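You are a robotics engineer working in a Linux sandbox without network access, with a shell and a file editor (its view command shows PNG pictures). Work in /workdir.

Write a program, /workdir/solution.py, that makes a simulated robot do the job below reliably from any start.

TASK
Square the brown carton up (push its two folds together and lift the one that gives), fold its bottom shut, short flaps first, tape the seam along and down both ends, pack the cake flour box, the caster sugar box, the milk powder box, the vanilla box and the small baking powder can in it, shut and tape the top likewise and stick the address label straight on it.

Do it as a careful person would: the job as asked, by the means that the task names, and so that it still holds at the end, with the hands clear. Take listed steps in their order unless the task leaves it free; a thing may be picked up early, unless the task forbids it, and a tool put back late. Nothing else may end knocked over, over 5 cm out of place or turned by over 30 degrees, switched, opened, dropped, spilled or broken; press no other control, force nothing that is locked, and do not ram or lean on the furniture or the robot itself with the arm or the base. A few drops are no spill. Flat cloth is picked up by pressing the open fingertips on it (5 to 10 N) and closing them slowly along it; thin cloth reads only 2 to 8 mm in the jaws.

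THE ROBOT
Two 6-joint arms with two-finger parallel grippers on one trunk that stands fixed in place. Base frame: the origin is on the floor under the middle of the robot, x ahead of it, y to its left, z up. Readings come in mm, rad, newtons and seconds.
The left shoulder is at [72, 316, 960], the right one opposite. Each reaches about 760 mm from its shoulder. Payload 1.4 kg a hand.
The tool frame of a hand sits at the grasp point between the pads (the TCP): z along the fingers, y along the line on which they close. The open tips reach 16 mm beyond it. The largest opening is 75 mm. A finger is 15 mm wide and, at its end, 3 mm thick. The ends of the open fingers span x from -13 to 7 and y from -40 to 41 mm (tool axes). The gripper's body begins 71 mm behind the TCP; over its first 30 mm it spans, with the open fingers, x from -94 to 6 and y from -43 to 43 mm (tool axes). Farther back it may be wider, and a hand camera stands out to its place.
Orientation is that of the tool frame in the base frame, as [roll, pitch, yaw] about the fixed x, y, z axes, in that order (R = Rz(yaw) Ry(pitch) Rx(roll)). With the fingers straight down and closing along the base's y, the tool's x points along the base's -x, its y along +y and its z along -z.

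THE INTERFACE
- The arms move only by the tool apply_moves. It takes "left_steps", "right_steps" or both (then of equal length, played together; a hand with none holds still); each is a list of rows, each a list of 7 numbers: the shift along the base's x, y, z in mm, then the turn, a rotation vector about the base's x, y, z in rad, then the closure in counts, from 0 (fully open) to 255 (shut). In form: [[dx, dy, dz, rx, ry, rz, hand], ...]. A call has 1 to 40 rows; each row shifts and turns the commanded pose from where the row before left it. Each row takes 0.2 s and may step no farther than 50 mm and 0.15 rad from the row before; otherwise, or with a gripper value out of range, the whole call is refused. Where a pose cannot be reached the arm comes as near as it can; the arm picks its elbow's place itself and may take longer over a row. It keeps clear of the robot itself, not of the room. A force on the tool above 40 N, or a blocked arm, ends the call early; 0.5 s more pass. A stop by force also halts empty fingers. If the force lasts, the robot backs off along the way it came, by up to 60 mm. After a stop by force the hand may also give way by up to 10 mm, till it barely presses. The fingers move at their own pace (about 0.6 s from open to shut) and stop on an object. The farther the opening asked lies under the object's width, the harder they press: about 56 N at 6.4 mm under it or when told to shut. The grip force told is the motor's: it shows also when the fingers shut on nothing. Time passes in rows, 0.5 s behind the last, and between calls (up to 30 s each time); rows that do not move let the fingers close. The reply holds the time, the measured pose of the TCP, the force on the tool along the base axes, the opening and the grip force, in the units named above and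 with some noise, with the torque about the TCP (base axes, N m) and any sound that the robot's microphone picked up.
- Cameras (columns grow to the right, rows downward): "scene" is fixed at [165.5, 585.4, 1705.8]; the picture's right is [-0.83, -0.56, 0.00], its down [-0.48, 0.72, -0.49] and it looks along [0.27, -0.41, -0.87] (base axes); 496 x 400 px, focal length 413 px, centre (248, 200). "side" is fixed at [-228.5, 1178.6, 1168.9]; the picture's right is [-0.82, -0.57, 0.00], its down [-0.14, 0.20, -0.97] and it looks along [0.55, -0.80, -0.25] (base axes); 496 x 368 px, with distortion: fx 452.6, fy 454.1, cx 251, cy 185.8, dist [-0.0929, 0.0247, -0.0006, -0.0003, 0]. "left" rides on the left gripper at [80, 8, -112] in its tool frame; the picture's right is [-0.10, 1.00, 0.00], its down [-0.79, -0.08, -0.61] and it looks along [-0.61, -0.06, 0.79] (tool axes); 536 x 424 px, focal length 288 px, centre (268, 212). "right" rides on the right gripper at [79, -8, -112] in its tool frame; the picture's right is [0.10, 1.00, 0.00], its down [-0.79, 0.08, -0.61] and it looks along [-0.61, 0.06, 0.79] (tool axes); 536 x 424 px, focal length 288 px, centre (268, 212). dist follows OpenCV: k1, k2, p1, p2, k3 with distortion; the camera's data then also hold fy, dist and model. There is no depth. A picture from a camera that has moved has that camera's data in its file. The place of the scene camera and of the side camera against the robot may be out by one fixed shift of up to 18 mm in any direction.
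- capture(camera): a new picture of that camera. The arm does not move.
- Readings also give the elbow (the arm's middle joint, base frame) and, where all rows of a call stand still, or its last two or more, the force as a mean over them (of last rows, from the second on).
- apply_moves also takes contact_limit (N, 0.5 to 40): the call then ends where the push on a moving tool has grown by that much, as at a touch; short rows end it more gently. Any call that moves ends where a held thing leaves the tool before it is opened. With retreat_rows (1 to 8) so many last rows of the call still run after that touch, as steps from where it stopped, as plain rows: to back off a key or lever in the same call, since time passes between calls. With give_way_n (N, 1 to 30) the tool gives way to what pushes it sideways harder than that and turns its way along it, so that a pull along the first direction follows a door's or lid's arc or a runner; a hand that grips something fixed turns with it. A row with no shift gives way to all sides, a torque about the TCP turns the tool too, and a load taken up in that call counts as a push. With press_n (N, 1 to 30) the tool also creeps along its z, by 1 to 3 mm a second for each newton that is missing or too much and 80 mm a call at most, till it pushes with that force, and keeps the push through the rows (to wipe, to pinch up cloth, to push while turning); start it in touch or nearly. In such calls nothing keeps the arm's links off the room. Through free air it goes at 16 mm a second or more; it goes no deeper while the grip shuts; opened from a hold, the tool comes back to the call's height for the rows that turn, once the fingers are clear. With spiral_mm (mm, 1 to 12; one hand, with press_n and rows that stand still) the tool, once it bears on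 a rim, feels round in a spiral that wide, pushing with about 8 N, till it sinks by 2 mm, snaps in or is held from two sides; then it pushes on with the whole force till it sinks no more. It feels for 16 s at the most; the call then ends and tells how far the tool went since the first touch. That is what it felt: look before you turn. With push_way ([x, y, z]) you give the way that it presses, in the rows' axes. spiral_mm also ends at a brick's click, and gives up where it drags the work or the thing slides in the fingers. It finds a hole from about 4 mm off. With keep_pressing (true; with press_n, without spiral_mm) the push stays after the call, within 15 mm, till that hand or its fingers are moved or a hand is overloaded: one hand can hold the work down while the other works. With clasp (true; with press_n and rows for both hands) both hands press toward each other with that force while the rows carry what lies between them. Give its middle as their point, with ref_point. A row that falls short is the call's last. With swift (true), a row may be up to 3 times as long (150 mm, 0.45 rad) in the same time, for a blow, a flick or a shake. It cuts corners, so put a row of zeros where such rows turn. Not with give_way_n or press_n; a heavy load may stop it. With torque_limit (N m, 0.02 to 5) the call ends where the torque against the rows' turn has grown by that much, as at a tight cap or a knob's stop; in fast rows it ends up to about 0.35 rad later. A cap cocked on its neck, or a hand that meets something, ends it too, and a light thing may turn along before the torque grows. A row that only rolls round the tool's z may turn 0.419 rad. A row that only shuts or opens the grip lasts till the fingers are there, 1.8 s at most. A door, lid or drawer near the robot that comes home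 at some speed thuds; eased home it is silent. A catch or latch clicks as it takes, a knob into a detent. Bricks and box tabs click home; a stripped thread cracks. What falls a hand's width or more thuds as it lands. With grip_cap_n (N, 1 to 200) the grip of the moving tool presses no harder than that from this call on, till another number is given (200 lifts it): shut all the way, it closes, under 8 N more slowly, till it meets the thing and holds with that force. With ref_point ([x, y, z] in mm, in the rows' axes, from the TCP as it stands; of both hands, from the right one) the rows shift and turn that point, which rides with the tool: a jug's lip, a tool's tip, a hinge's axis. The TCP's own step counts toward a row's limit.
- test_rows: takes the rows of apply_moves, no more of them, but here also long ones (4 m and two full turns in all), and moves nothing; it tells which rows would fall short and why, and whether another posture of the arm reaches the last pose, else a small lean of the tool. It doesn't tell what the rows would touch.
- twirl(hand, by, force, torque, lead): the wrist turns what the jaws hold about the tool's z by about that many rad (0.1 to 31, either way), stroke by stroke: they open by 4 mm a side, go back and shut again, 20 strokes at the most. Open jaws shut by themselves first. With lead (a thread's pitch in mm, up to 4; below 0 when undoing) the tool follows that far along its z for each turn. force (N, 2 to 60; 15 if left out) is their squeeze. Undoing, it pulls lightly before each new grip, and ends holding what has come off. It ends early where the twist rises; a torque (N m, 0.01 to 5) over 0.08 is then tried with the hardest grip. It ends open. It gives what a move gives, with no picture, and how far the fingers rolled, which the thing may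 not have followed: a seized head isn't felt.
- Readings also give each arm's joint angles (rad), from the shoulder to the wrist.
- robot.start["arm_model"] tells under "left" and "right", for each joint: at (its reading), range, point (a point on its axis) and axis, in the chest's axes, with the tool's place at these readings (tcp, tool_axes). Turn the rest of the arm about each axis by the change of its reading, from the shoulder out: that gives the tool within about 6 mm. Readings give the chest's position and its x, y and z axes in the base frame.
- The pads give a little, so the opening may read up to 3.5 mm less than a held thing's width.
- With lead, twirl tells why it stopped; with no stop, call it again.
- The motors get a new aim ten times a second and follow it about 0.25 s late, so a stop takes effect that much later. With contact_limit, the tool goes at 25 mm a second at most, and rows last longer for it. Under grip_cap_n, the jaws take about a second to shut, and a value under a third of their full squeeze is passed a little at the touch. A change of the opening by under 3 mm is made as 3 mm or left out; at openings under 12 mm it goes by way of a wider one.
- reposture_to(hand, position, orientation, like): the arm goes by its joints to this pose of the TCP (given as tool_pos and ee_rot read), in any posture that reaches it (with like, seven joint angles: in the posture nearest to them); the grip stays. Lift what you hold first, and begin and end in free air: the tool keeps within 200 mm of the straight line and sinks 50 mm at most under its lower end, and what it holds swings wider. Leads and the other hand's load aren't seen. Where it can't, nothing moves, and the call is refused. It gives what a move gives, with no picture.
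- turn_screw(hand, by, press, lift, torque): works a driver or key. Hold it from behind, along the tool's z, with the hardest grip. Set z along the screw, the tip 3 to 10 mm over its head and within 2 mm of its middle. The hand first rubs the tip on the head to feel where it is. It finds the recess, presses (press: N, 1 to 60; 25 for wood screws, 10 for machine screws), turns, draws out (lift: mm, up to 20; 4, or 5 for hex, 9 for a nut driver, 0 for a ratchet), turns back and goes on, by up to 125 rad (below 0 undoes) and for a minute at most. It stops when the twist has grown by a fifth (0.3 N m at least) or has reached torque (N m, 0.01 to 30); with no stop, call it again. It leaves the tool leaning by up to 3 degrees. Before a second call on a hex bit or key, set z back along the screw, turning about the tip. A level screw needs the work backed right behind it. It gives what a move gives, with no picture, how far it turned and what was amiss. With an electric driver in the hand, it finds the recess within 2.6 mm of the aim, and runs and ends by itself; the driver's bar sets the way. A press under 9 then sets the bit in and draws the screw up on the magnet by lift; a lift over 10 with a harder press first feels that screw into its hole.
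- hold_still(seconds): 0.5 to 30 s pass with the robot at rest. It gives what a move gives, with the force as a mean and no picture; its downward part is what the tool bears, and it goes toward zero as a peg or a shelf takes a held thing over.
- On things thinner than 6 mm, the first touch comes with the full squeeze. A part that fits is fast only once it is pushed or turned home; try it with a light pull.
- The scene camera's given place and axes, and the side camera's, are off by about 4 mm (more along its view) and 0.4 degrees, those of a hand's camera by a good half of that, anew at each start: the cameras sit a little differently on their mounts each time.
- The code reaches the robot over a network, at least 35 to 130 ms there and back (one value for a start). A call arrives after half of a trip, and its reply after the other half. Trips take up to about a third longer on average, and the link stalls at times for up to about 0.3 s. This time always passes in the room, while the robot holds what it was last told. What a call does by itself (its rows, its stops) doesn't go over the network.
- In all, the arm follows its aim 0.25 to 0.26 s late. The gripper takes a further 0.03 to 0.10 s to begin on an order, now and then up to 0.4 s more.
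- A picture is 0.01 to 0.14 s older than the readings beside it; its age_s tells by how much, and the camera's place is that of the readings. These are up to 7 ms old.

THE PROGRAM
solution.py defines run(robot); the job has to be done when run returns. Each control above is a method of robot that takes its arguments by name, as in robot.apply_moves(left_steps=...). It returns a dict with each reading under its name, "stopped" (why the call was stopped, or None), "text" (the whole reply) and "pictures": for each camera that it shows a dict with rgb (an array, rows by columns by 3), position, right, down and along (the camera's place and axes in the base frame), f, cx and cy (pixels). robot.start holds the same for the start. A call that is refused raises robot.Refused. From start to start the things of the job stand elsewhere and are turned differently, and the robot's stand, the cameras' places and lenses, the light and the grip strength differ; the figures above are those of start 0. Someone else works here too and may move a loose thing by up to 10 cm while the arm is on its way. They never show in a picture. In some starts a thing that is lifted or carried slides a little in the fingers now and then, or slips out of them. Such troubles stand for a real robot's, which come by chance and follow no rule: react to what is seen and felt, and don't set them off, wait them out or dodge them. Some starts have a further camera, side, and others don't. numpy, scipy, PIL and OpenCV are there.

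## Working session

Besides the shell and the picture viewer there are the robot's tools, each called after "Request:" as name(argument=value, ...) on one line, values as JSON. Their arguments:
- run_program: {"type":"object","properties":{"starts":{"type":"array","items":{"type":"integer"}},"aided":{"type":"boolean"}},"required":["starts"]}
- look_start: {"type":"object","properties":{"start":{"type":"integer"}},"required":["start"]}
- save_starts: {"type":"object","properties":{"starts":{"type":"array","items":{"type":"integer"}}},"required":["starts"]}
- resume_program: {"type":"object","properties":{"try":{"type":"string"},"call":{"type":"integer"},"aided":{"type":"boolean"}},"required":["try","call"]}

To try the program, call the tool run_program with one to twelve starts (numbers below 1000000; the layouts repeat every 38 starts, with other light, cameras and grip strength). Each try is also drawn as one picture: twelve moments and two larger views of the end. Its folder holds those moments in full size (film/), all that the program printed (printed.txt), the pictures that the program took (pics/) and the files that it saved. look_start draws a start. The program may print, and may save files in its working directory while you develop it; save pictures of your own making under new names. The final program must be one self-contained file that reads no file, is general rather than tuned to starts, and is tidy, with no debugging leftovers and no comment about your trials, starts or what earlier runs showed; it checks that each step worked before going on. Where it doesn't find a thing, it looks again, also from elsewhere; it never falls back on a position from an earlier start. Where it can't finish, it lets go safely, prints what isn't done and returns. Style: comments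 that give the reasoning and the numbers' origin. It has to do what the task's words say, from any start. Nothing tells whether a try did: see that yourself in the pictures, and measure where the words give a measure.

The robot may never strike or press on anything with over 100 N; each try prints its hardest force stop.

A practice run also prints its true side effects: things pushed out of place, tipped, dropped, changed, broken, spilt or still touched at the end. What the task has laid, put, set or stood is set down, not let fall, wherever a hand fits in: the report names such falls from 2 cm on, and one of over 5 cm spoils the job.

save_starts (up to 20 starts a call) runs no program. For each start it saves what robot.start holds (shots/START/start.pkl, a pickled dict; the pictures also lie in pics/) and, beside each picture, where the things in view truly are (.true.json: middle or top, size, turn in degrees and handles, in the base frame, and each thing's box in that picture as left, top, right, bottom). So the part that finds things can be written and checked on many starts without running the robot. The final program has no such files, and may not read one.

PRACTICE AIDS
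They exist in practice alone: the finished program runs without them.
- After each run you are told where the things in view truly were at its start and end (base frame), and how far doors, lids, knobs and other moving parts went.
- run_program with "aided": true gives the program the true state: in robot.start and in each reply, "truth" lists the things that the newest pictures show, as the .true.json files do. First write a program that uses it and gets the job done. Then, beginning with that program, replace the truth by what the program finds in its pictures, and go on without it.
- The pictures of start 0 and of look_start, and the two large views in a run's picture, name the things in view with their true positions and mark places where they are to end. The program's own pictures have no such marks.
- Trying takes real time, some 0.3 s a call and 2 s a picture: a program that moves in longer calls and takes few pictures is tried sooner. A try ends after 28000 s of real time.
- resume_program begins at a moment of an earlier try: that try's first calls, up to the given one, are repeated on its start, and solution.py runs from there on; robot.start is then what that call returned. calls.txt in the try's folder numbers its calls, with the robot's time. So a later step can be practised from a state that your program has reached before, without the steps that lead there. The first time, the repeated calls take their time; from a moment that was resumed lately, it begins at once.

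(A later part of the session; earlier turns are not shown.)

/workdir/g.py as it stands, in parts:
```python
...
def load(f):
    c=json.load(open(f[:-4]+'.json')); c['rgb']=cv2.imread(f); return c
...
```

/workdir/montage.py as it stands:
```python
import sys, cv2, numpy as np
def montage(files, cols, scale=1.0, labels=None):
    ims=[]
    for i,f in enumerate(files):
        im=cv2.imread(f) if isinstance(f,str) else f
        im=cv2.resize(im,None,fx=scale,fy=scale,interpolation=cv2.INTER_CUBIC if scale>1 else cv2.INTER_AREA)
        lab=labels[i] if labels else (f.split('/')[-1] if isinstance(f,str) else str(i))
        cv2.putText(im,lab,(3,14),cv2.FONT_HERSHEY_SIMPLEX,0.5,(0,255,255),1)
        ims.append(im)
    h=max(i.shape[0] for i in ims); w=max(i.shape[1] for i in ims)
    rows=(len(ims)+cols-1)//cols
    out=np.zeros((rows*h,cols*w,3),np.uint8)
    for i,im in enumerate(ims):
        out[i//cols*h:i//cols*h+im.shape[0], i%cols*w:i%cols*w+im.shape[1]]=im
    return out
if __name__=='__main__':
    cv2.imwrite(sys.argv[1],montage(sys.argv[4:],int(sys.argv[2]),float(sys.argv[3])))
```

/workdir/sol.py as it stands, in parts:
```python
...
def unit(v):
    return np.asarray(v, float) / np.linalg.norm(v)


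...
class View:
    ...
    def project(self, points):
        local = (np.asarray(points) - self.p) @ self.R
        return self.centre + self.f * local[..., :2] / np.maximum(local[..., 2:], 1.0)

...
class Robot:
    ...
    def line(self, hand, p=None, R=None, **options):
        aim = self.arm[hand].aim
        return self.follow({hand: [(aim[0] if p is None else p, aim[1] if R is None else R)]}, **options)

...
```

```bash
cd /workdir; cat runs/009_start36/log.txt; cat solution.py
```

```text
42.980313777923584 588 [array([ 0.5,  0.3, -0.3,  2.8, -1.1, -1.1]), array([-0.4,  0.4,  0. ,  4.4,  2.2, -1.8])] [1.9 1.9 2.9 2.6 1.4 2.4]
== CK cal call 25 t 42.3
moved r p=[ 398.9 -100.3  902.6] err=[-1.1 -0.3  2.6] rot=[0.2 0.1 0.1] F=[-5.2 -4.  -1.2] w=75.1
settled r p=[399.6 -99.8 899.9] err=[-0.4  0.2 -0.1] rot=[ 0.4 -0.1  0. ] F=[ 0.3 -0.7  1.3] w=75.1
28
moved r p=[ 398.1 -100.2  893.7] err=[-1.9 -0.2 -6.3] rot=[-0.2  0.8  0.3] F=[ 3.7  2.7 -0.3] w=75.1
settled r p=[ 400.2 -101.4  899.9] err=[ 0.2 -1.4 -0.1] rot=[-0.4  0.3 -0.1] F=[ 1.1  0.6 -1.6] w=75.1
32
moved r p=[ 400.9 -101.5  901.7] err=[ 0.9 -1.5  1.7] rot=[-0.4 -0.1 -0.1] F=[-0.5  0.4 -2.2] w=0.0
settled r p=[ 399.4 -101.   899.5] err=[-0.6 -1.  -0.5] rot=[-0.1  0.1 -0.3] F=[1.  0.5 0.4] w=0.0
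37
moved r p=[ 398.9 -101.3  906.5] err=[-1.1 -1.3  6.5] rot=[ 0.4 -0.2 -0.4] F=[-4.8 -3.7 -0.7] w=0.0
settled r p=[400.6 -99.8 900.4] err=[0.6 0.2 0.4] rot=[0.1 0.2 0. ] F=[-4.3 -2.5 -0.6] w=0.0
40
moved l p=[424.7 203.6 884.4] err=[-0.8 -0.4  0.3] rot=[-0.2  0.   0.1] F=[-3.8  1.8 -0.6] w=75.1
moved r p=[ 418.7 -296.1  930.1] err=[-2.3 -0.2 -4.3] rot=[-0.   1.1 -0.1] F=[ 3.5 -1.1  0.6] w=0.0
  2 settled l p=[425.9 204.  884.7] err=[0.4 0.1 0.6] rot=[-0.  -0.1  0.1] F=[-4.5  2.7 -1.1] w=75.1
  2 settled r p=[ 421.  -296.3  934.2] err=[ 0.1 -0.4 -0.2] rot=[-0.2 -0.5  0.2] F=[ 0.7  1.4 -2.2] w=0.0
moved l p=[458.2 156.6 953.8] err=[-0.4 -0.1  0.8] rot=[ 0.1 -0.1 -0.2] F=[-5.2  2.5 -2.4] w=75.1
moved r p=[ 379.1 -233.9  884.7] err=[4.1 0.6 1.9] rot=[ 0.1 -1.2  0.7] F=[-3.7 -1.9 -1.1] w=0.0
  1 settled l p=[457.8 156.5 953.1] err=[-0.8 -0.2  0.1] rot=[ 0.   0.1 -0.2] F=[-4.9  1.5 -2. ] w=75.1
  1 settled r p=[ 375.5 -234.6  883.8] err=[ 0.5 -0.1  1. ] rot=[-0.  -0.1 -0.4] F=[-4.1 -0.6 -1.7] w=0.0
moved l p=[421.2 227.  974.4] err=[-1.1  0.3 -5.3] rot=[0.2 1.2 0.1] F=[ 2.6 -0.7  0.7] w=75.1
moved r p=[ 429.2 -226.1  889.9] err=[-4.   1.7 -3.6] rot=[ 0.7  1.6 -0.1] F=[3.3 1.1 0.4] w=0.0
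  3 settled l p=[421.4 226.8 978.6] err=[-0.9  0.1 -1.1] rot=[ 0.1  0.1 -0. ] F=[-2.3 -1.6 -0.9] w=75.1
  3 settled r p=[ 434.9 -228.5  893.8] err=[ 1.6 -0.7  0.3] rot=[-0.1 -0.7 -0. ] F=[-0.3  0.8 -1.5] w=0.0
moved l p=[400.8 327.6 973.7] err=[-2.1 -0.3  0.3] rot=[-0.1 -0.1  0.1] F=[-4.2 -1.6 -2.5] w=75.1
moved r p=[ 420.1 -218.9  919.1] err=[ 1.  -1.4 -0.1] rot=[-0.3 -0.   0.3] F=[4.4 0.1 0.5] w=0.0
  2 settled l p=[402.6 326.5 973.3] err=[-0.2 -1.4 -0.1] rot=[-0.3  0.3  0.1] F=[-3.9 -1.2 -1.8] w=75.1
  2 settled r p=[ 419.3 -218.1  918.5] err=[ 0.1 -0.5 -0.6] rot=[-0.1 -0.2 -0.5] F=[ 4.3 -0.7  0.2] w=0.0
moved l p=[343.5 316.7 958.7] err=[ 0.9  0.2 -0. ] rot=[ 0.2  0.2 -0.1] F=[3.4 0.6 1.2] w=75.1
moved r p=[ 381.1 -177.7  926.2] err=[0.7 2.3 1.1] rot=[ 0.9 -0.6 -0.4] F=[ 1.9 -1.  -2.7] w=0.0
  2 settled l p=[343.1 316.6 958.6] err=[ 0.5  0.1 -0.1] rot=[0.2 0.3 0. ] F=[2.8 0.7 0.5] w=75.1
  2 settled r p=[ 379.5 -180.4  924.1] err=[-0.9 -0.3 -0.9] rot=[-0.5  0.2  0.3] F=[-1.4 -0.9 -0.3] w=0.0
moved l p=[390.5 189.  886.7] err=[-0.2 -0.7 -2.4] rot=[-0.3  0.8  0.2] F=[ 3.4 -0.8  0.3] w=75.1
moved r p=[ 359.1 -337.5  917.4] err=[-0.8  0.9  0.9] rot=[-0.3 -0.3  0.6] F=[-3.4  1.9 -1.3] w=0.0
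  2 settled l p=[391.4 189.3 889.7] err=[ 0.7 -0.4  0.7] rot=[ 0.1 -0.2 -0.1] F=[4.1 0.1 0.3] w=75.1
  2 settled r p=[ 359.6 -338.8  917.5] err=[-0.3 -0.4  1. ] rot=[ 0.4  0.3 -0.3] F=[-4.1  2.1 -2. ] w=0.0
import sys; sys.path.insert(0,'/workdir')
from dev import *
def run(robot):
    r,st=begin(robot)
    t=time.time(); c=survey(r); print(time.time()-t,len(c.points),[np.degrees(a.offset) for a in r.arm.values()],np.degrees(np.sqrt(np.diag(c.covariance)))[:6]*10)
    ck(r,'cal',dict(cal=c))
    out=[]
    r.swing({LEFT:(vec(400,170,985),pointing(62,-80,0)),RIGHT:(vec(400,-130,900),pointing(0,0,0))})
    for roll,g in ((0,OPEN),(90,OPEN),(90,SHUT),(-90,SHUT)):
        r.arm[RIGHT].grip=g
        r.swing({RIGHT:(vec(400,-100,900),pointing(0,0,roll))},wait=1); show(r,RIGHT,'moved'); r.settle(RIGHT); show(r,RIGHT,'settled'); print(r.link.n)
        out.append((r.look(LEFT),r.arm[RIGHT].pose()))
    rng=np.random.default_rng(0)
    for k in range(6):
        g={h:(vec(rng.uniform(330,480),s*rng.uniform(150,350),rng.uniform(880,980)),pointing(rng.uniform(15,70),-s*rng.uniform(0,50),rng.uniform(-50,50))) for h,s in SIDE.items()}
        r.swing(g,wait=1); [show(r,h,'moved') for h in SIDE]; n=r.link.n; r.settle(*SIDE); [show(r,h,'  %d settled'%(r.link.n-n)) for h in SIDE]
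    pickle.dump(out,open('g.pkl','wb'))
```

```bash
cd /workdir; cat src/a_base.py src/b_robot.py; cat dev.py build.py
```

```text
import cv2
import numpy as np
from scipy.optimize import least_squares
from scipy.spatial.transform import Rotation

# ----------------------------------------------------------------------------------------------
# Geometry. Lengths in mm; a pose is (point, rotation matrix) in the base frame.
# ----------------------------------------------------------------------------------------------
X, Y, Z = np.eye(3)
LEFT, RIGHT = "left", "right"
SIDE = {LEFT: 1, RIGHT: -1}


class Trouble(Exception):
    """A step could not be brought about; the message says which."""


def vec(*values):
    return np.array(values, float)


def unit(v):
    return np.asarray(v, float) / np.linalg.norm(v)


def turned(rotvec):
    return cv2.Rodrigues(np.asarray(rotvec, float))[0]


def rot(axis, degrees):
    return turned(unit(axis) * np.radians(degrees))


def rotvec(R):
    return Rotation.from_matrix(R).as_rotvec()


def cross(a, b):
    return vec(a[1] * b[2] - a[2] * b[1], a[2] * b[0] - a[0] * b[2], a[0] * b[1] - a[1] * b[0])


def frame(z, x=None, y=None):
    """Axes with z as given, and x (or y) as near to the given direction as it can be."""
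    z = unit(z)
    if y is None:
        y = cross(z, x)
    x = unit(cross(y, z))
    return np.column_stack([x, cross(z, x), z])


# ----------------------------------------------------------------------------------------------
# The arms. robot.start["arm_model"], turned back to all joints at zero, gives these figures.
# ----------------------------------------------------------------------------------------------
JOINT_RANGE = np.array([[-2.583, 3.019], [-1.536, 2.059], [0.035, 3.054],
                        [-1.536, 1.536], [0.035, 3.107], [-2.059, 2.059]])
UPPER_ARM, FOREARM, FOREARM_KINK, WRIST_LINK = 264.0, np.hypot(245, 60), np.arctan2(60, 245), 74.0
WRIST_TO_TCP = vec(44, 0, 166.3)


def chain(hand, q):
    """Tool pose at joint angles q, and a point on each joint's axis with that axis."""
    s = SIDE[hand]
    out, across = vec(np.cos(q[0]), -s * np.sin(q[0]), 0), vec(s * np.sin(q[0]), np.cos(q[0]), 0)

    def leaning(angle):
        return out * np.sin(angle) + Z * np.cos(angle)

    foot = vec(60, 300 * s, 960)
    shoulder = foot + 20 * out
    elbow = shoulder + UPPER_ARM * leaning(q[1])
    knuckle = elbow + FOREARM * leaning(q[1] + q[2] - FOREARM_KINK)
    link, normal = leaning(q[1] + q[2] + q[3]), leaning(q[1] + q[2] + q[3] + np.pi / 2)
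    wrist = knuckle + WRIST_LINK * link
    z = link * np.sin(q[4]) - s * across * np.cos(q[4])
    x = normal * np.cos(q[5]) - s * cross(z, normal) * np.sin(q[5])
    R = np.column_stack([x, cross(z, x), z])
    points = np.array([foot, shoulder, elbow, knuckle, wrist, wrist])
    axes = np.array([-s * Z, across, across, across, -s * normal, -s * z])
    return wrist + R @ WRIST_TO_TCP, R, points, axes


def pose_at(hand, q):
    return chain(hand, q)[:2]


def joints_for(hand, p, R):
    """Joint angles for a tool pose, and the room (rad) left to the nearest limit; < 0: no reach."""
    s = SIDE[hand]
    wrist = p - R @ WRIST_TO_TCP - vec(60, 300 * s, 960)
    azimuth = np.arctan2(wrist[1], wrist[0])
    out = vec(np.cos(azimuth), np.sin(azimuth), 0)
    z = R[:, 2]
    pitch = np.arctan2(z @ out, z[2])
    if pitch < -1:
        pitch += 2 * np.pi
    normal = out * np.cos(pitch) - Z * np.sin(pitch)
    r, h = wrist @ out - 20 - WRIST_LINK * np.sin(pitch), wrist[2] - WRIST_LINK * np.cos(pitch)
    span = np.hypot(r, h)
    bend = np.arccos(np.clip((span ** 2 - UPPER_ARM ** 2 - FOREARM ** 2) / (2 * UPPER_ARM * FOREARM), -1, 1))
    q2 = np.arctan2(r, h) - np.arctan2(FOREARM * np.sin(bend), UPPER_ARM + FOREARM * np.cos(bend))
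    q3 = bend + FOREARM_KINK
    q = vec(-s * azimuth, q2, q3, pitch - q2 - q3, np.arccos(np.clip(-s * (z @ cross(Z, out)), -1, 1)),
            -s * np.arctan2(-(R[:, 1] @ normal), R[:, 0] @ normal))
    # The last 8 mm before the arm is stretched straight count as out of reach.
    room = min((q - JOINT_RANGE[:, 0]).min(), (JOINT_RANGE[:, 1] - q).min(), (UPPER_ARM + FOREARM - 8 - span) / 100)
    return q, room


def torques(hand, q, force, at):
    """Joint torques (N m) from a force (N) at a point given in tool axes."""
    p, R, points, axes = chain(hand, q)
    return np.einsum("ij,ij->i", np.cross((p + R @ at - points) / 1000, force), axes)


def own_weight(hand, q):
    """Joint torques (N m) from the links' weight; the masses (kg) are those usual for such an arm."""
    p, R, points, axes = chain(hand, q)
    links = [(1.24, (points[1] + points[2]) / 2), (0.85, (points[2] + points[3]) / 2),
             (0.46, 0.2 * points[3] + 0.8 * points[4]), (0.35, points[4] + 35 * R[:, 2]),
             (0.70, p + R @ vec(-40, 0, -85))]
    total = np.zeros(6)
    for k, (mass, centre) in enumerate(links):
        lever = (centre - points[:k + 2]) / 1000
        total[:k + 2] += 9.81 * mass * (lever[:, 0] * axes[:k + 2, 1] - lever[:, 1] * axes[:k + 2, 0])
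    return total


class View:
    """A picture with the pose of its camera (axes: right, down, along)."""

    def __init__(self, picture):
        self.rgb = np.ascontiguousarray(picture["rgb"])
        self.p = vec(*picture["position"])
        self.R = Rotation.from_matrix(np.array([picture["right"], picture["down"], picture["along"]]).T).as_matrix()
        self.f = picture["f"]
        # Pixel centres lie at whole numbers here, half a pixel off the camera's own count.
        self.centre = vec(picture["cx"], picture["cy"]) - 0.5
        self.free = np.ones(self.rgb.shape[:2], bool)
        self.hand = None

    def project(self, points):
        local = (np.asarray(points) - self.p) @ self.R
        return self.centre + self.f * local[..., :2] / np.maximum(local[..., 2:], 1.0)

    def rays(self, pixels):
        flat = (np.asarray(pixels, float) - self.centre) / self.f
        return np.concatenate([flat, np.ones(flat.shape[:-1] + (1,))], -1) @ self.R.T

    def on_level(self, pixels, z):
        rays = self.rays(pixels)
        return self.p + rays * ((z - self.p[2]) / np.minimum(rays[..., 2:], -1e-3))
# ----------------------------------------------------------------------------------------------
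# Moving the soft arms to true poses.
# ----------------------------------------------------------------------------------------------
# A joint comes to rest this far behind its command (measured on free moves, rad).
FRICTION_LAG = np.radians([0.35, 0.75, 0.9, 0.85, 0.8, 0.65])
# Motor torque for each radian of lag (N m), from the lag under known loads.
STIFFNESS = vec(80, 80, 80, 25, 25, 25)
# Give of the gears between a motor and its link (rad for each N m), from bundle-adjusted pictures.
GEAR_GIVE = np.radians([0.04, 0.04, 0.04, 0.35, 0.8, 0.5])
OPEN, SHUT = 0, 255


def jaws(width):
    """The closure in counts for an opening in mm."""
    return int(round(255 * (1 - np.clip(width, 0, 75) / 75)))


class Arm:
    """What is known of one arm: how its true joints differ from the read ones, and its command."""

    def __init__(self, hand, reading):
        self.hand = hand
        self.offset = np.zeros(6)    # true minus read joint angles, found from pictures
        self.give = GEAR_GIVE.copy()
        self.mount = np.zeros(6)     # error of the camera's stated place (mm) and turn (rad), tool axes
        self.bias = np.zeros(6)      # lag that friction and load don't explain, learnt while moving
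        self.way = np.zeros(6)       # the direction in which each joint moved last
        self.load = (0.0, np.zeros(3))    # weight (N) in the hand and its centre in tool axes
        self.grip = jaws(reading[hand + "_grip_width"])
        self.read(reading)
        self.command = self.read_pose
        self.aim = self.pose()

    def read(self, reading):
        h = self.hand
        self.read_pose = (vec(*reading[h + "_tool_pos"]), Rotation.from_euler("xyz", reading[h + "_ee_rot"]).as_matrix())
        self.q = joints_for(h, *self.read_pose)[0]
        self.force = vec(*reading.get(h + "_mean force", reading[h + "_contact_force"]))
        self.width = reading[h + "_grip_width"]

    def load_torque(self, q):
        return torques(self.hand, q, -self.load[0] * Z, self.load[1])

    def true_minus_read(self, q):
        return self.offset + self.give * (own_weight(self.hand, q) + self.load_torque(q))

    def pose(self):
        """The true pose of the tool."""
        return pose_at(self.hand, self.q + self.true_minus_read(self.q))

    def point(self, in_tool):
        p, R = self.pose()
        return p + R @ in_tool

    def reading_for(self, pose):
        """The joint readings at which the tool truly has this pose."""
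        q = joints_for(self.hand, *pose)[0]
        return q - self.true_minus_read(q)

    def room(self, pose):
        return joints_for(self.hand, *pose_at(self.hand, self.reading_for(pose)))[1]

    def command_for(self, q):
        return q + self.bias + self.way * FRICTION_LAG - self.load_torque(q) / STIFFNESS

    def row_to(self, command):
        (p0, R0), (p1, R1) = self.command, command
        self.command = command
        return [*map(float, p1 - p0), *map(float, rotvec(R1 @ R0.T)), self.grip]


def between(a, b, t):
    return a[0] + (b[0] - a[0]) * t, turned(rotvec(b[1] @ a[1].T) * t) @ a[1]


class Robot:
    """Both arms, moved along true poses."""

    def __init__(self, link):
        self.link = link
        self.arm = {hand: Arm(hand, link.start) for hand in SIDE}
        self.reading = link.start

    def send(self, rows, **options):
        """Play rows for one hand or both; False if a force stopped them."""
        count = len(next(iter(rows.values())))
        for first in range(0, count, 40):
            steps = {hand + "_steps": r[first:first + 40] for hand, r in rows.items()}
            self.reading = self.link.apply_moves(**steps, **options)
            for arm in self.arm.values():
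                arm.read(self.reading)
            if self.reading["stopped"]:
                for hand in rows:
                    arm = self.arm[hand]
                    arm.command, arm.aim = arm.read_pose, arm.pose()
                return False
        return True

    def follow(self, paths, speed=150.0, wait=0, **options):
        """Lead the hands through their lists of poses (of equal length) in straight lines.

        speed is in mm/s; a radian of turn counts as 250 mm. wait rows stand still at the end.
        """
        poses = {hand: [] for hand in paths}
        last = {hand: self.arm[hand].aim for hand in paths}
        for step in zip(*paths.values()):
            far = max(max(np.linalg.norm(pose[0] - last[hand][0]), 250 * np.linalg.norm(rotvec(pose[1] @ last[hand][1].T)))
                      for hand, pose in zip(paths, step))
            count = max(1, int(np.ceil(far / min(0.2 * speed, 32.0) - 0.1)))
            for hand, pose in zip(paths, step):
                poses[hand] += [between(last[hand], pose, (k + 1) / count) for k in range(count)]
                last[hand] = pose
        for hand in paths:
            for pose in poses[hand]:
                if self.arm[hand].room(pose) < -0.03:
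                    raise Trouble(f"the {hand} arm cannot reach {np.round(pose[0])}")
        commands = {}
        for hand in paths:
            arm = self.arm[hand]
            turning_point = arm.reading_for(arm.aim)
            commands[hand] = []
            for pose in poses[hand] + poses[hand][-1:] * wait:
                q = arm.reading_for(pose)
                # The allowance for friction swings over as a joint turns back, within 0.4 degrees.
                arm.way = np.clip(arm.way + (q - turning_point) / 0.0035, -1, 1)
                turning_point = q
                commands[hand].append(pose_at(hand, np.clip(arm.command_for(q), *(JOINT_RANGE + [0.01, -0.01]).T)))
            arm.aim = poses[hand][-1]
        return self.play(commands, **options)

    def play(self, commands, **options):
        """Send commanded poses as rows, splitting steps over the limits of 50 mm and 0.15 rad."""
        rows = {hand: [] for hand in commands}
        for step in zip(*commands.values()):
            starts = [self.arm[hand].command for hand in commands]
            parts = int(max(max(np.linalg.norm(b[0] - a[0]) / 49, np.linalg.norm(rotvec(b[1] @ a[1].T)) / 0.148)
                            for a, b in zip(starts, step))) + 1
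            for hand, a, b in zip(commands, starts, step):
                rows[hand] += [self.arm[hand].row_to(between(a, b, (k + 1) / parts)) for k in range(parts)]
        return self.send(rows, **options)

    def line(self, hand, p=None, R=None, **options):
        aim = self.arm[hand].aim
        return self.follow({hand: [(aim[0] if p is None else p, aim[1] if R is None else R)]}, **options)

    def shift(self, hand, by, **options):
        return self.line(hand, self.arm[hand].aim[0] + by, **options)

    def arc(self, hand, pose, start=None, count=6):
        """Poses on the way that turns all joints evenly, which stays within their ranges."""
        q0, q1 = (joints_for(hand, *end)[0] for end in (start or self.arm[hand].aim, pose))
        return [pose_at(hand, q0 + (q1 - q0) * k / count) for k in range(1, count)] + [pose]

    def swing(self, goals, **options):
        return self.follow({hand: self.arc(hand, pose) for hand, pose in goals.items()}, **options)

    def settle(self, *hands, within=1.5, tries=3):
        """In free air: nudge the joints that friction has left off their aim."""
        for _ in range(tries):
            commands = {}
            for hand in hands:
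                arm = self.arm[hand]
                p, R = arm.pose()
                if max(np.linalg.norm(p - arm.aim[0]), 120 * np.linalg.norm(rotvec(R @ arm.aim[1].T))) < within:
                    continue
                q = arm.reading_for(arm.aim)
                error = q - arm.q
                off = np.abs(error) > np.radians([0.1, 0.12, 0.12, 0.25, 0.25, 0.4])
                onward = off & (error * arm.way > 0)
                arm.bias = np.clip(arm.bias + np.where(onward, 0.9 * error, 0.4 * error * off), -0.06, 0.06)
                arm.way = np.where(off & ~onward, 0.8 * np.sign(error), arm.way)
                commands[hand] = [pose_at(hand, arm.command_for(q))] * 2
            if not commands:
                return
            self.play(commands)

    def grip(self, closures, wait=2, **options):
        for hand, closure in closures.items():
            self.arm[hand].grip = closure
        return self.play({hand: [self.arm[hand].command] * wait for hand in closures}, **options)

    def look(self, hand):
        """A picture from a hand's camera, placed by the arm's true pose."""
        arm = self.arm[hand]
        view = View(self.link.capture(camera=hand)["pictures"][hand])
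        p, R = arm.read_pose
        view.hand, view.q, view.torque = hand, arm.q, own_weight(hand, arm.q) + arm.load_torque(arm.q)
        view.on_tool = R.T @ (view.p - p), R.T @ view.R
        view.free = clear_of_fingers(view.rgb.shape[:2], arm.width)
        place(view, arm)
        return view


def place(view, arm, play=0.0):
    """Set a hand picture's pose from its joint readings; play is an extra turn of each joint."""
    p, R = pose_at(view.hand, view.q + arm.offset + arm.give * view.torque + play)
    view.p = p + R @ (view.on_tool[0] + arm.mount[:3])
    view.R = R @ turned(arm.mount[3:]) @ view.on_tool[1]


def clear_of_fingers(shape, width):
    """Where a hand's picture is not hidden by its own gripper (outlines read off such pictures)."""
    hidden = np.zeros(shape, np.uint8)
    hidden[295:] = 1
    inward = 2.0 * (75 - width) / 2
    for side in (-1, 1):
        outline = [(76 - inward, 156), (58 - inward, 172), (58 - 1.3 * inward, 300), (250 - 2.2 * inward, 300)]
        cv2.fillConvexPoly(hidden, np.int32([(268 + side * u, v) for u, v in outline]), 1)
    return hidden == 0
import sys,pickle,os,glob,time,copy
import numpy as np
np.set_printoptions(precision=1,suppress=True,linewidth=170)
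import sol
from sol import *
KNOWN=('clock','left_','right_','chest','left joints allow','right joints allow')
class Link:
    def __init__(s,robot,n=0): s.r=robot; s.start=robot.start; s.n=n; s.truth={}; s.clock=robot.start.get('clock',0)
    def __getattr__(s,name):
        f=getattr(s.r,name)
        def call(**kw):
            r=f(**kw); s.n+=1; s.clock=r.get('clock',s.clock)
            if r.get('truth'): s.truth={t['name']:t for t in r['truth']}
            if name!='capture':
                x=[l for l in r['text'].split('\n') if not l.startswith(KNOWN)]
                if x: print('   !',s.n,name,' | '.join(x)[:230])
            return r
        return call
def begin(robot,frm=None,tag=None):
    sys.stdout=open('log.txt','w',buffering=1)
    if frm is None:
        r=Robot(Link(robot)); return r,{}
    d=sorted(glob.glob(f'/workdir/runs/{frm}*'))[-1]
    n,arms,st=pickle.load(open(f'{d}/ck_{tag}.pkl','rb'))
    L=Link(robot,n); r=Robot.__new__(Robot); r.link=L; r.arm=arms; r.reading=robot.start
    for h,a in arms.items():
        if h+'_tool_pos' in robot.start:
            old=a.read_pose[0]; a.read(robot.start)
            if np.linalg.norm(old-a.read_pose[0])>2: print('RESUME MISMATCH',h,old,a.read_pose[0])
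    return r,st
def ck(r,tag,st=None):
    r.grip({h:a.grip for h,a in r.arm.items()},wait=1)
    pickle.dump((r.link.n,r.arm,st or {}),open(f'ck_{tag}.pkl','wb')); print('== CK',tag,'call',r.link.n,'t',r.link.clock)
def show(r,h,tag=''):
    a=r.arm[h]; p,R=a.pose()
    print(f"{tag} {h[0]} p={p} err={p-a.aim[0]} rot={np.degrees(rotvec(R@a.aim[1].T))} F={a.force} w={a.width}")
def state(r,tag='',cams=('scene',)):
    T={}
    for c in cams: r.link.capture(camera=c); T.update(r.link.truth)
    c=T.get('brown carton',{}); ins=T.get('brown carton inside',{})
    print(tag,f'#{r.link.n} carton',c.get('centre'),c.get('yaw'),c.get('tilt'),'in',ins.get('top'),' '.join(''.join(w[0] for w in n.split()[2:])+'=%g'%t['now'] for n,t in sorted(T.items()) if 'now' in t))
    return T
import glob,sys
src='\n\n'.join(open(f).read().rstrip('\n')+'\n' for f in sorted(glob.glob('/workdir/src/*.py')))
open('/workdir/sol.py','w').write(src)
if len(sys.argv)>1: open('/workdir/solution.py','w').write(src)
```

```bash
cd /workdir; cat src/c_calib.py; cat mv.py rect.py truth.py
```

```text
# ----------------------------------------------------------------------------------------------
# Calibration: the joints' offsets, from how the same spots appear in pictures from many postures.
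# ----------------------------------------------------------------------------------------------
def feature_tracks(views):
    """Spots seen in two or more pictures, as lists of (picture number, pixel)."""
    sift, matcher, found = cv2.SIFT_create(1200, contrastThreshold=0.015), cv2.BFMatcher(), []
    for view in views:
        keys, marks = sift.detectAndCompute(cv2.cvtColor(view.rgb, cv2.COLOR_RGB2GRAY), view.free.astype(np.uint8))
        # OpenCV's SIFT reports places a quarter pixel too far right and down.
        found.append((np.array([k.pt for k in keys]).reshape(-1, 2) - 0.25, marks))
    parent = {}

    def root(item):
        while parent.setdefault(item, item) != item:
            item = parent[item]
        return item

    for i, a in enumerate(views):
        for j, b in enumerate(views[:i]):
            if min(len(found[i][0]), len(found[j][0])) < 12:
                continue
            pairs = np.array([(m.queryIdx, m.trainIdx) for m, second in matcher.knnMatch(found[i][1], found[j][1], k=2)
                              if m.distance < 0.75 * second.distance]).reshape(-1, 2)
            if len(pairs) < 10:
                continue
            flat_a, flat_b = (found[i][0][pairs[:, 0]] - a.centre) / a.f, (found[j][0][pairs[:, 1]] - b.centre) / b.f
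            agree = cv2.findEssentialMat(flat_a, flat_b, np.eye(3), cv2.RANSAC, 0.99, 1 / a.f)[1]
            if agree is not None and agree.sum() >= 9:
                for m, n in pairs[agree.ravel() > 0]:
                    parent[root((i, m))] = root((j, n))
    groups = {}
    for item in list(parent):
        groups.setdefault(root(item), []).append(item)
    return [[(i, found[i][0][k]) for i, k in group] for group in groups.values()
            if len({i for i, _ in group}) == len(group)]


def meeting_point(origins, directions):
    """The point nearest to several rays, and how well they fix it (0: parallel)."""
    d = directions / np.linalg.norm(directions, axis=1, keepdims=True)
    across = np.eye(3) - d[:, :, None] * d[:, None, :]
    total = across.sum(0)
    return np.linalg.solve(total + 1e-9 * np.eye(3), np.einsum("nij,nj->i", across, origins)), np.linalg.eigvalsh(total)[0]


def pixel_slopes(view, points):
    """How pixels move with their points (n, 2, 3) and with a shift and turn of the camera (n, 2, 6)."""
    lever = points - view.p
    local = lever @ view.R
    slope = np.zeros((len(points), 2, 3))
    slope[:, 0, 0] = slope[:, 1, 1] = 1
    slope[:, :, 2] = -local[:, :2] / local[:, 2:]
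    slope = (view.f / local[:, 2])[:, None, None] * slope @ view.R.T
    return slope, np.concatenate([-slope, np.cross(slope, lever[:, None, :])], 2)


def camera_slopes(view):
    """How a hand camera shifts and turns with each joint (6, 6), and with its mount (6, 6)."""
    _, R, points, axes = chain(view.hand, view.q)
    return np.hstack([np.cross(axes, view.p - points), axes]).T, np.kron(np.eye(2), R)


# Spread of the unknowns before any picture: joint offsets and play (measured over many postures), the
# gears' give, and the mount (the stated 2 mm and 0.25 degrees).
OFFSET_SPREAD = np.radians([0.6, 0.6, 0.6, 2.5, 2.5, 2.5])
PLAY_SPREAD = np.radians([0.18, 0.1, 0.1, 0.2, 0.2, 0.2])
ARM_SPREAD = np.r_[OFFSET_SPREAD, 0.5 * GEAR_GIVE, [1.5] * 3, np.radians([0.2] * 3)]


class Calibration:
    """Bundle adjustment over both arms' unknowns (18 each) and each picture's joint play (6)."""

    def __init__(self, arms, views):
        self.arms, self.views = arms, views
        self.values = np.zeros(36 + 6 * len(views))
        self.spread = np.r_[ARM_SPREAD, ARM_SPREAD, np.tile(PLAY_SPREAD, len(views))]
        self.apply()
        points, sightings = [], []
        for track in feature_tracks(views):
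            origins = np.array([views[i].p for i, _ in track])
            point, firmness = meeting_point(origins, np.array([views[i].rays(pixel) for i, pixel in track]))
            # Keep what lies on or over the table, seen from two sides, and off by no more than 9 degrees.
            miss = max(np.linalg.norm(views[i].project(point) - pixel) for i, pixel in track)
            if firmness > 0.01 and miss < 45 and 150 < point[0] < 1100 and abs(point[1]) < 800 and 660 < point[2] < 1200:
                sightings += [(i, len(points), *pixel) for i, pixel in track]
                points.append(point)
        self.points, sightings = np.array(points).reshape(-1, 3), np.array(sightings).reshape(-1, 4)
        self.seen_in, self.seen, self.pixels = sightings[:, 0].astype(int), sightings[:, 1].astype(int), sightings[:, 2:]
        self.miss = np.zeros(len(sightings))

    def apply(self):
        for k, hand in enumerate(SIDE):
            arm, own = self.arms[hand], self.values[18 * k:18 * k + 18]
            arm.offset, arm.give, arm.mount = own[:6].copy(), GEAR_GIVE + own[6:12], own[12:].copy()
        for i, view in enumerate(self.views):
            place(view, self.arms[view.hand], self.values[36 + 6 * i:42 + 6 * i])

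    def camera_by_values(self, i):
        view, slopes = self.views[i], np.zeros((6, len(self.values)))
        by_joint, by_mount = camera_slopes(view)
        first = 18 * list(SIDE).index(view.hand)
        slopes[:, first:first + 18] = np.hstack([by_joint, by_joint * view.torque, by_mount])
        slopes[:, 36 + 6 * i:42 + 6 * i] = by_joint
        return slopes

    def step(self, tolerance, more=None):
        """One Gauss-Newton step; sightings off by over tolerance pixels count less and less.

        more: a further normal matrix and gradient over the cameras' shifts and turns.
        """
        n, m = len(self.views), len(self.points)
        cameras, gradient = np.zeros((6 * n, 6 * n)), np.zeros(6 * n)
        mixed, own, own_gradient = np.zeros((6 * n, m, 3)), np.tile(1e-5 * np.eye(3), (m, 1, 1)), np.zeros((m, 3))
        for i, view in enumerate(self.views):
            mine, block = self.seen_in == i, slice(6 * i, 6 * i + 6)
            which = self.seen[mine]
            error = view.project(self.points[which]) - self.pixels[mine]
            self.miss[mine] = np.linalg.norm(error, axis=1)
            # A feature's place is good to about 0.4 pixels.
            weight = 1 / (0.4 * np.sqrt(1 + (self.miss[mine] / tolerance) ** 2))
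            by_point, by_camera = (s * weight[:, None, None] for s in pixel_slopes(view, self.points[which]))
            error = error * weight[:, None]
            cameras[block, block] = np.einsum("nki,nkj->ij", by_camera, by_camera)
            gradient[block] = np.einsum("nki,nk->i", by_camera, error)
            mixed[block, which] = np.einsum("nki,nkj->inj", by_camera, by_point)
            own[which] += np.einsum("nki,nkj->nij", by_point, by_point)
            own_gradient[which] += np.einsum("nki,nk->ni", by_point, error)
        inverse = np.linalg.inv(own)
        reduced = np.einsum("cmi,mij->cmj", mixed, inverse).reshape(6 * n, -1)
        cameras -= reduced @ mixed.reshape(6 * n, -1).T
        gradient -= reduced @ own_gradient.ravel()
        if more is not None:
            cameras, gradient = cameras + more[0], gradient + more[1]
        slopes = np.vstack([self.camera_by_values(i) for i in range(n)]) * self.spread
        normal = slopes.T @ cameras @ slopes + np.eye(len(self.values))
        change = -np.linalg.solve(normal, slopes.T @ gradient + self.values / self.spread)
        self.values += change * self.spread
        self.points -= np.einsum("mij,mj->mi", inverse, own_gradient + np.einsum("cmi,c->mi", mixed, slopes @ change))
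        self.apply()
        self.covariance = np.linalg.inv(normal) * np.outer(self.spread, self.spread)

    def solve(self):
        for k in range(22):
            self.step(max(0.6, 20 * 0.8 ** k))
        return [int(np.sum((self.miss < 1.5) & np.isin(self.seen_in, [i for i, v in enumerate(self.views) if v.hand == hand])))
                for hand in SIDE]


def pointing(tilt, toward=0.0, roll=0.0):
    """Tool axes with the fingers raised by tilt degrees from straight down, toward that azimuth."""
    return rot(Z, toward) @ rot(Y, -tilt) @ frame(-Z, x=-X) @ rot(Z, roll)


# Postures of the left arm for the survey (the right one mirrors them): place, tilt, azimuth, roll.
# They keep 200 mm over the table, short of the leaflet, and turn every wrist joint both ways.
SURVEY = [((230, 420, 1080), 18, 5, 0), ((350, 400, 1000), 8, 0, -40), ((340, 400, 1020), 45, -55, -25),
          ((330, 230, 1000), 55, -20, 45), ((290, 150, 1090), 22, -20, 0), ((370, 190, 1000), 22, -10, 65),
          ((380, 220, 980), 50, 5, -60), ((270, 300, 1100), 35, 20, -20)]


def survey_pose(hand, place, tilt, toward, roll):
    s = SIDE[hand]
    return vec(*place) * [1, s, 1], pointing(tilt, s * toward, s * roll)


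def survey(robot):
    """Look over the table from all survey postures and calibrate the arms from the pictures."""
    views = []
    for posture in SURVEY:
        robot.swing({hand: survey_pose(hand, *posture) for hand in SIDE}, speed=160, wait=2)
        views += [robot.look(hand) for hand in SIDE]
    calibration = Calibration(robot.arm, views)
    calibration.solve()
    for arm in robot.arm.values():
        arm.aim = arm.pose()
    return calibration
import sys,glob,cv2
from montage import montage
# usage: mv.py run cols scale [indices or slice] 
run=sorted(glob.glob(f'runs/{sys.argv[1]}*'))[-1]
f=[x for x in sorted(glob.glob(run+'/pics/*.png')) if '/000_' not in x]
if len(sys.argv)>4: f=eval('f['+sys.argv[4]+']') if ':' in sys.argv[4] else [f[int(i)] for i in sys.argv[4].split(',')]
ims=[cv2.imread(x)[::-1,::-1].copy() if ('left' in x or 'right' in x) else cv2.imread(x) for x in f]
cv2.imwrite('v/a.png',montage(ims,int(sys.argv[2]),float(sys.argv[3]),[x.split('/')[-1][:-4] for x in f]))
print(len(f))
import pickle, numpy as np, cv2
def proj(cam,P):
    P=np.asarray(P,float); d=P-np.asarray(cam['position'])
    x=d@np.asarray(cam['right']); y=d@np.asarray(cam['down']); z=d@np.asarray(cam['along'])
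    u=x/z; v=y/z
    if 'dist' in cam:
        k1,k2,p1,p2,k3=cam['dist']; r=u*u+v*v; g=1+k1*r+k2*r*r+k3*r**3
        u,v=u*g+2*p1*u*v+p2*(r+2*u*u), v*g+p1*(r+2*v*v)+2*p2*u*v
    return np.stack([cam['cx']+cam['f']*u, cam['cy']+cam.get('fy',cam['f'])*v],-1), z
def topview(cam,z=745,x=(200,900),y=(-700,700),s=1.0):
    X=np.arange(x[1],x[0],-s); Y=np.arange(y[1],y[0],-s)
    P=np.stack(np.broadcast_arrays(X[:,None],Y[None,:],z),-1)
    uv,d=proj(cam,P); uv[d<=0]=-1
    return cv2.remap(cam['rgb'],uv[...,0].astype('f4'),uv[...,1].astype('f4'),cv2.INTER_CUBIC)
import json,glob
def truth(s):
    T={}
    for f in glob.glob(f'shots/{s}/pics/*.true.json'):
        for t in json.load(open(f))['things']: T[t['name']]=t
    return T
```

```bash
cd /workdir; cat > gshape.py <<'E'
import pickle,numpy as np,cv2
from sol import *
out=pickle.load(open('runs/009_start36/g.pkl','rb'))
ims=[]
for (v,(p,R)),pl in zip(out,('xz','yz','yz','yz')):
    # choose the tool axis most across the view
    d=unit(p-v.p); ax=0 if abs(d@R[:,0])<abs(d@R[:,1]) else 1
    s=2.0
    A=np.arange(-130,130,1/s); Zs=np.arange(-200,40,1/s)
    P=p+A[None,:,None]*R[:,ax]+Zs[:,None,None]*R[:,2]
    uv=v.project(P).astype('f4')
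    im=cv2.remap(v.rgb[:,:,::-1].copy(),uv[...,0],uv[...,1],cv2.INTER_CUBIC)
    for a in range(-120,130,20): 
        cv2.line(im,(int((a+130)*s),0),(int((a+130)*s),8),(0,255,255)); cv2.putText(im,str(a),(int((a+130)*s)-12,20),0,.35,(0,255,255))
    for z in range(-180,40,20):
        cv2.line(im,(0,int((z+200)*s)),(8,int((z+200)*s)),(0,255,255)); cv2.putText(im,str(z),(10,int((z+200)*s)+4),0,.35,(0,255,255))
    cv2.drawMarker(im,(int(130*s),int(200*s)),(0,0,255),0,10)
    cv2.putText(im,'xy'[ax],(480,460),0,1,(0,255,0),2)
    ims.append(im)
cv2.imwrite('v/a.png',np.vstack([np.hstack(ims[:2]),np.hstack(ims[2:])]))
E
python3 gshape.py; ls start0/pics
```

```text
000_left.json
000_left.png
000_right.json
000_right.png
000_scene.json
000_scene.png
000_side.json
000_side.png
```

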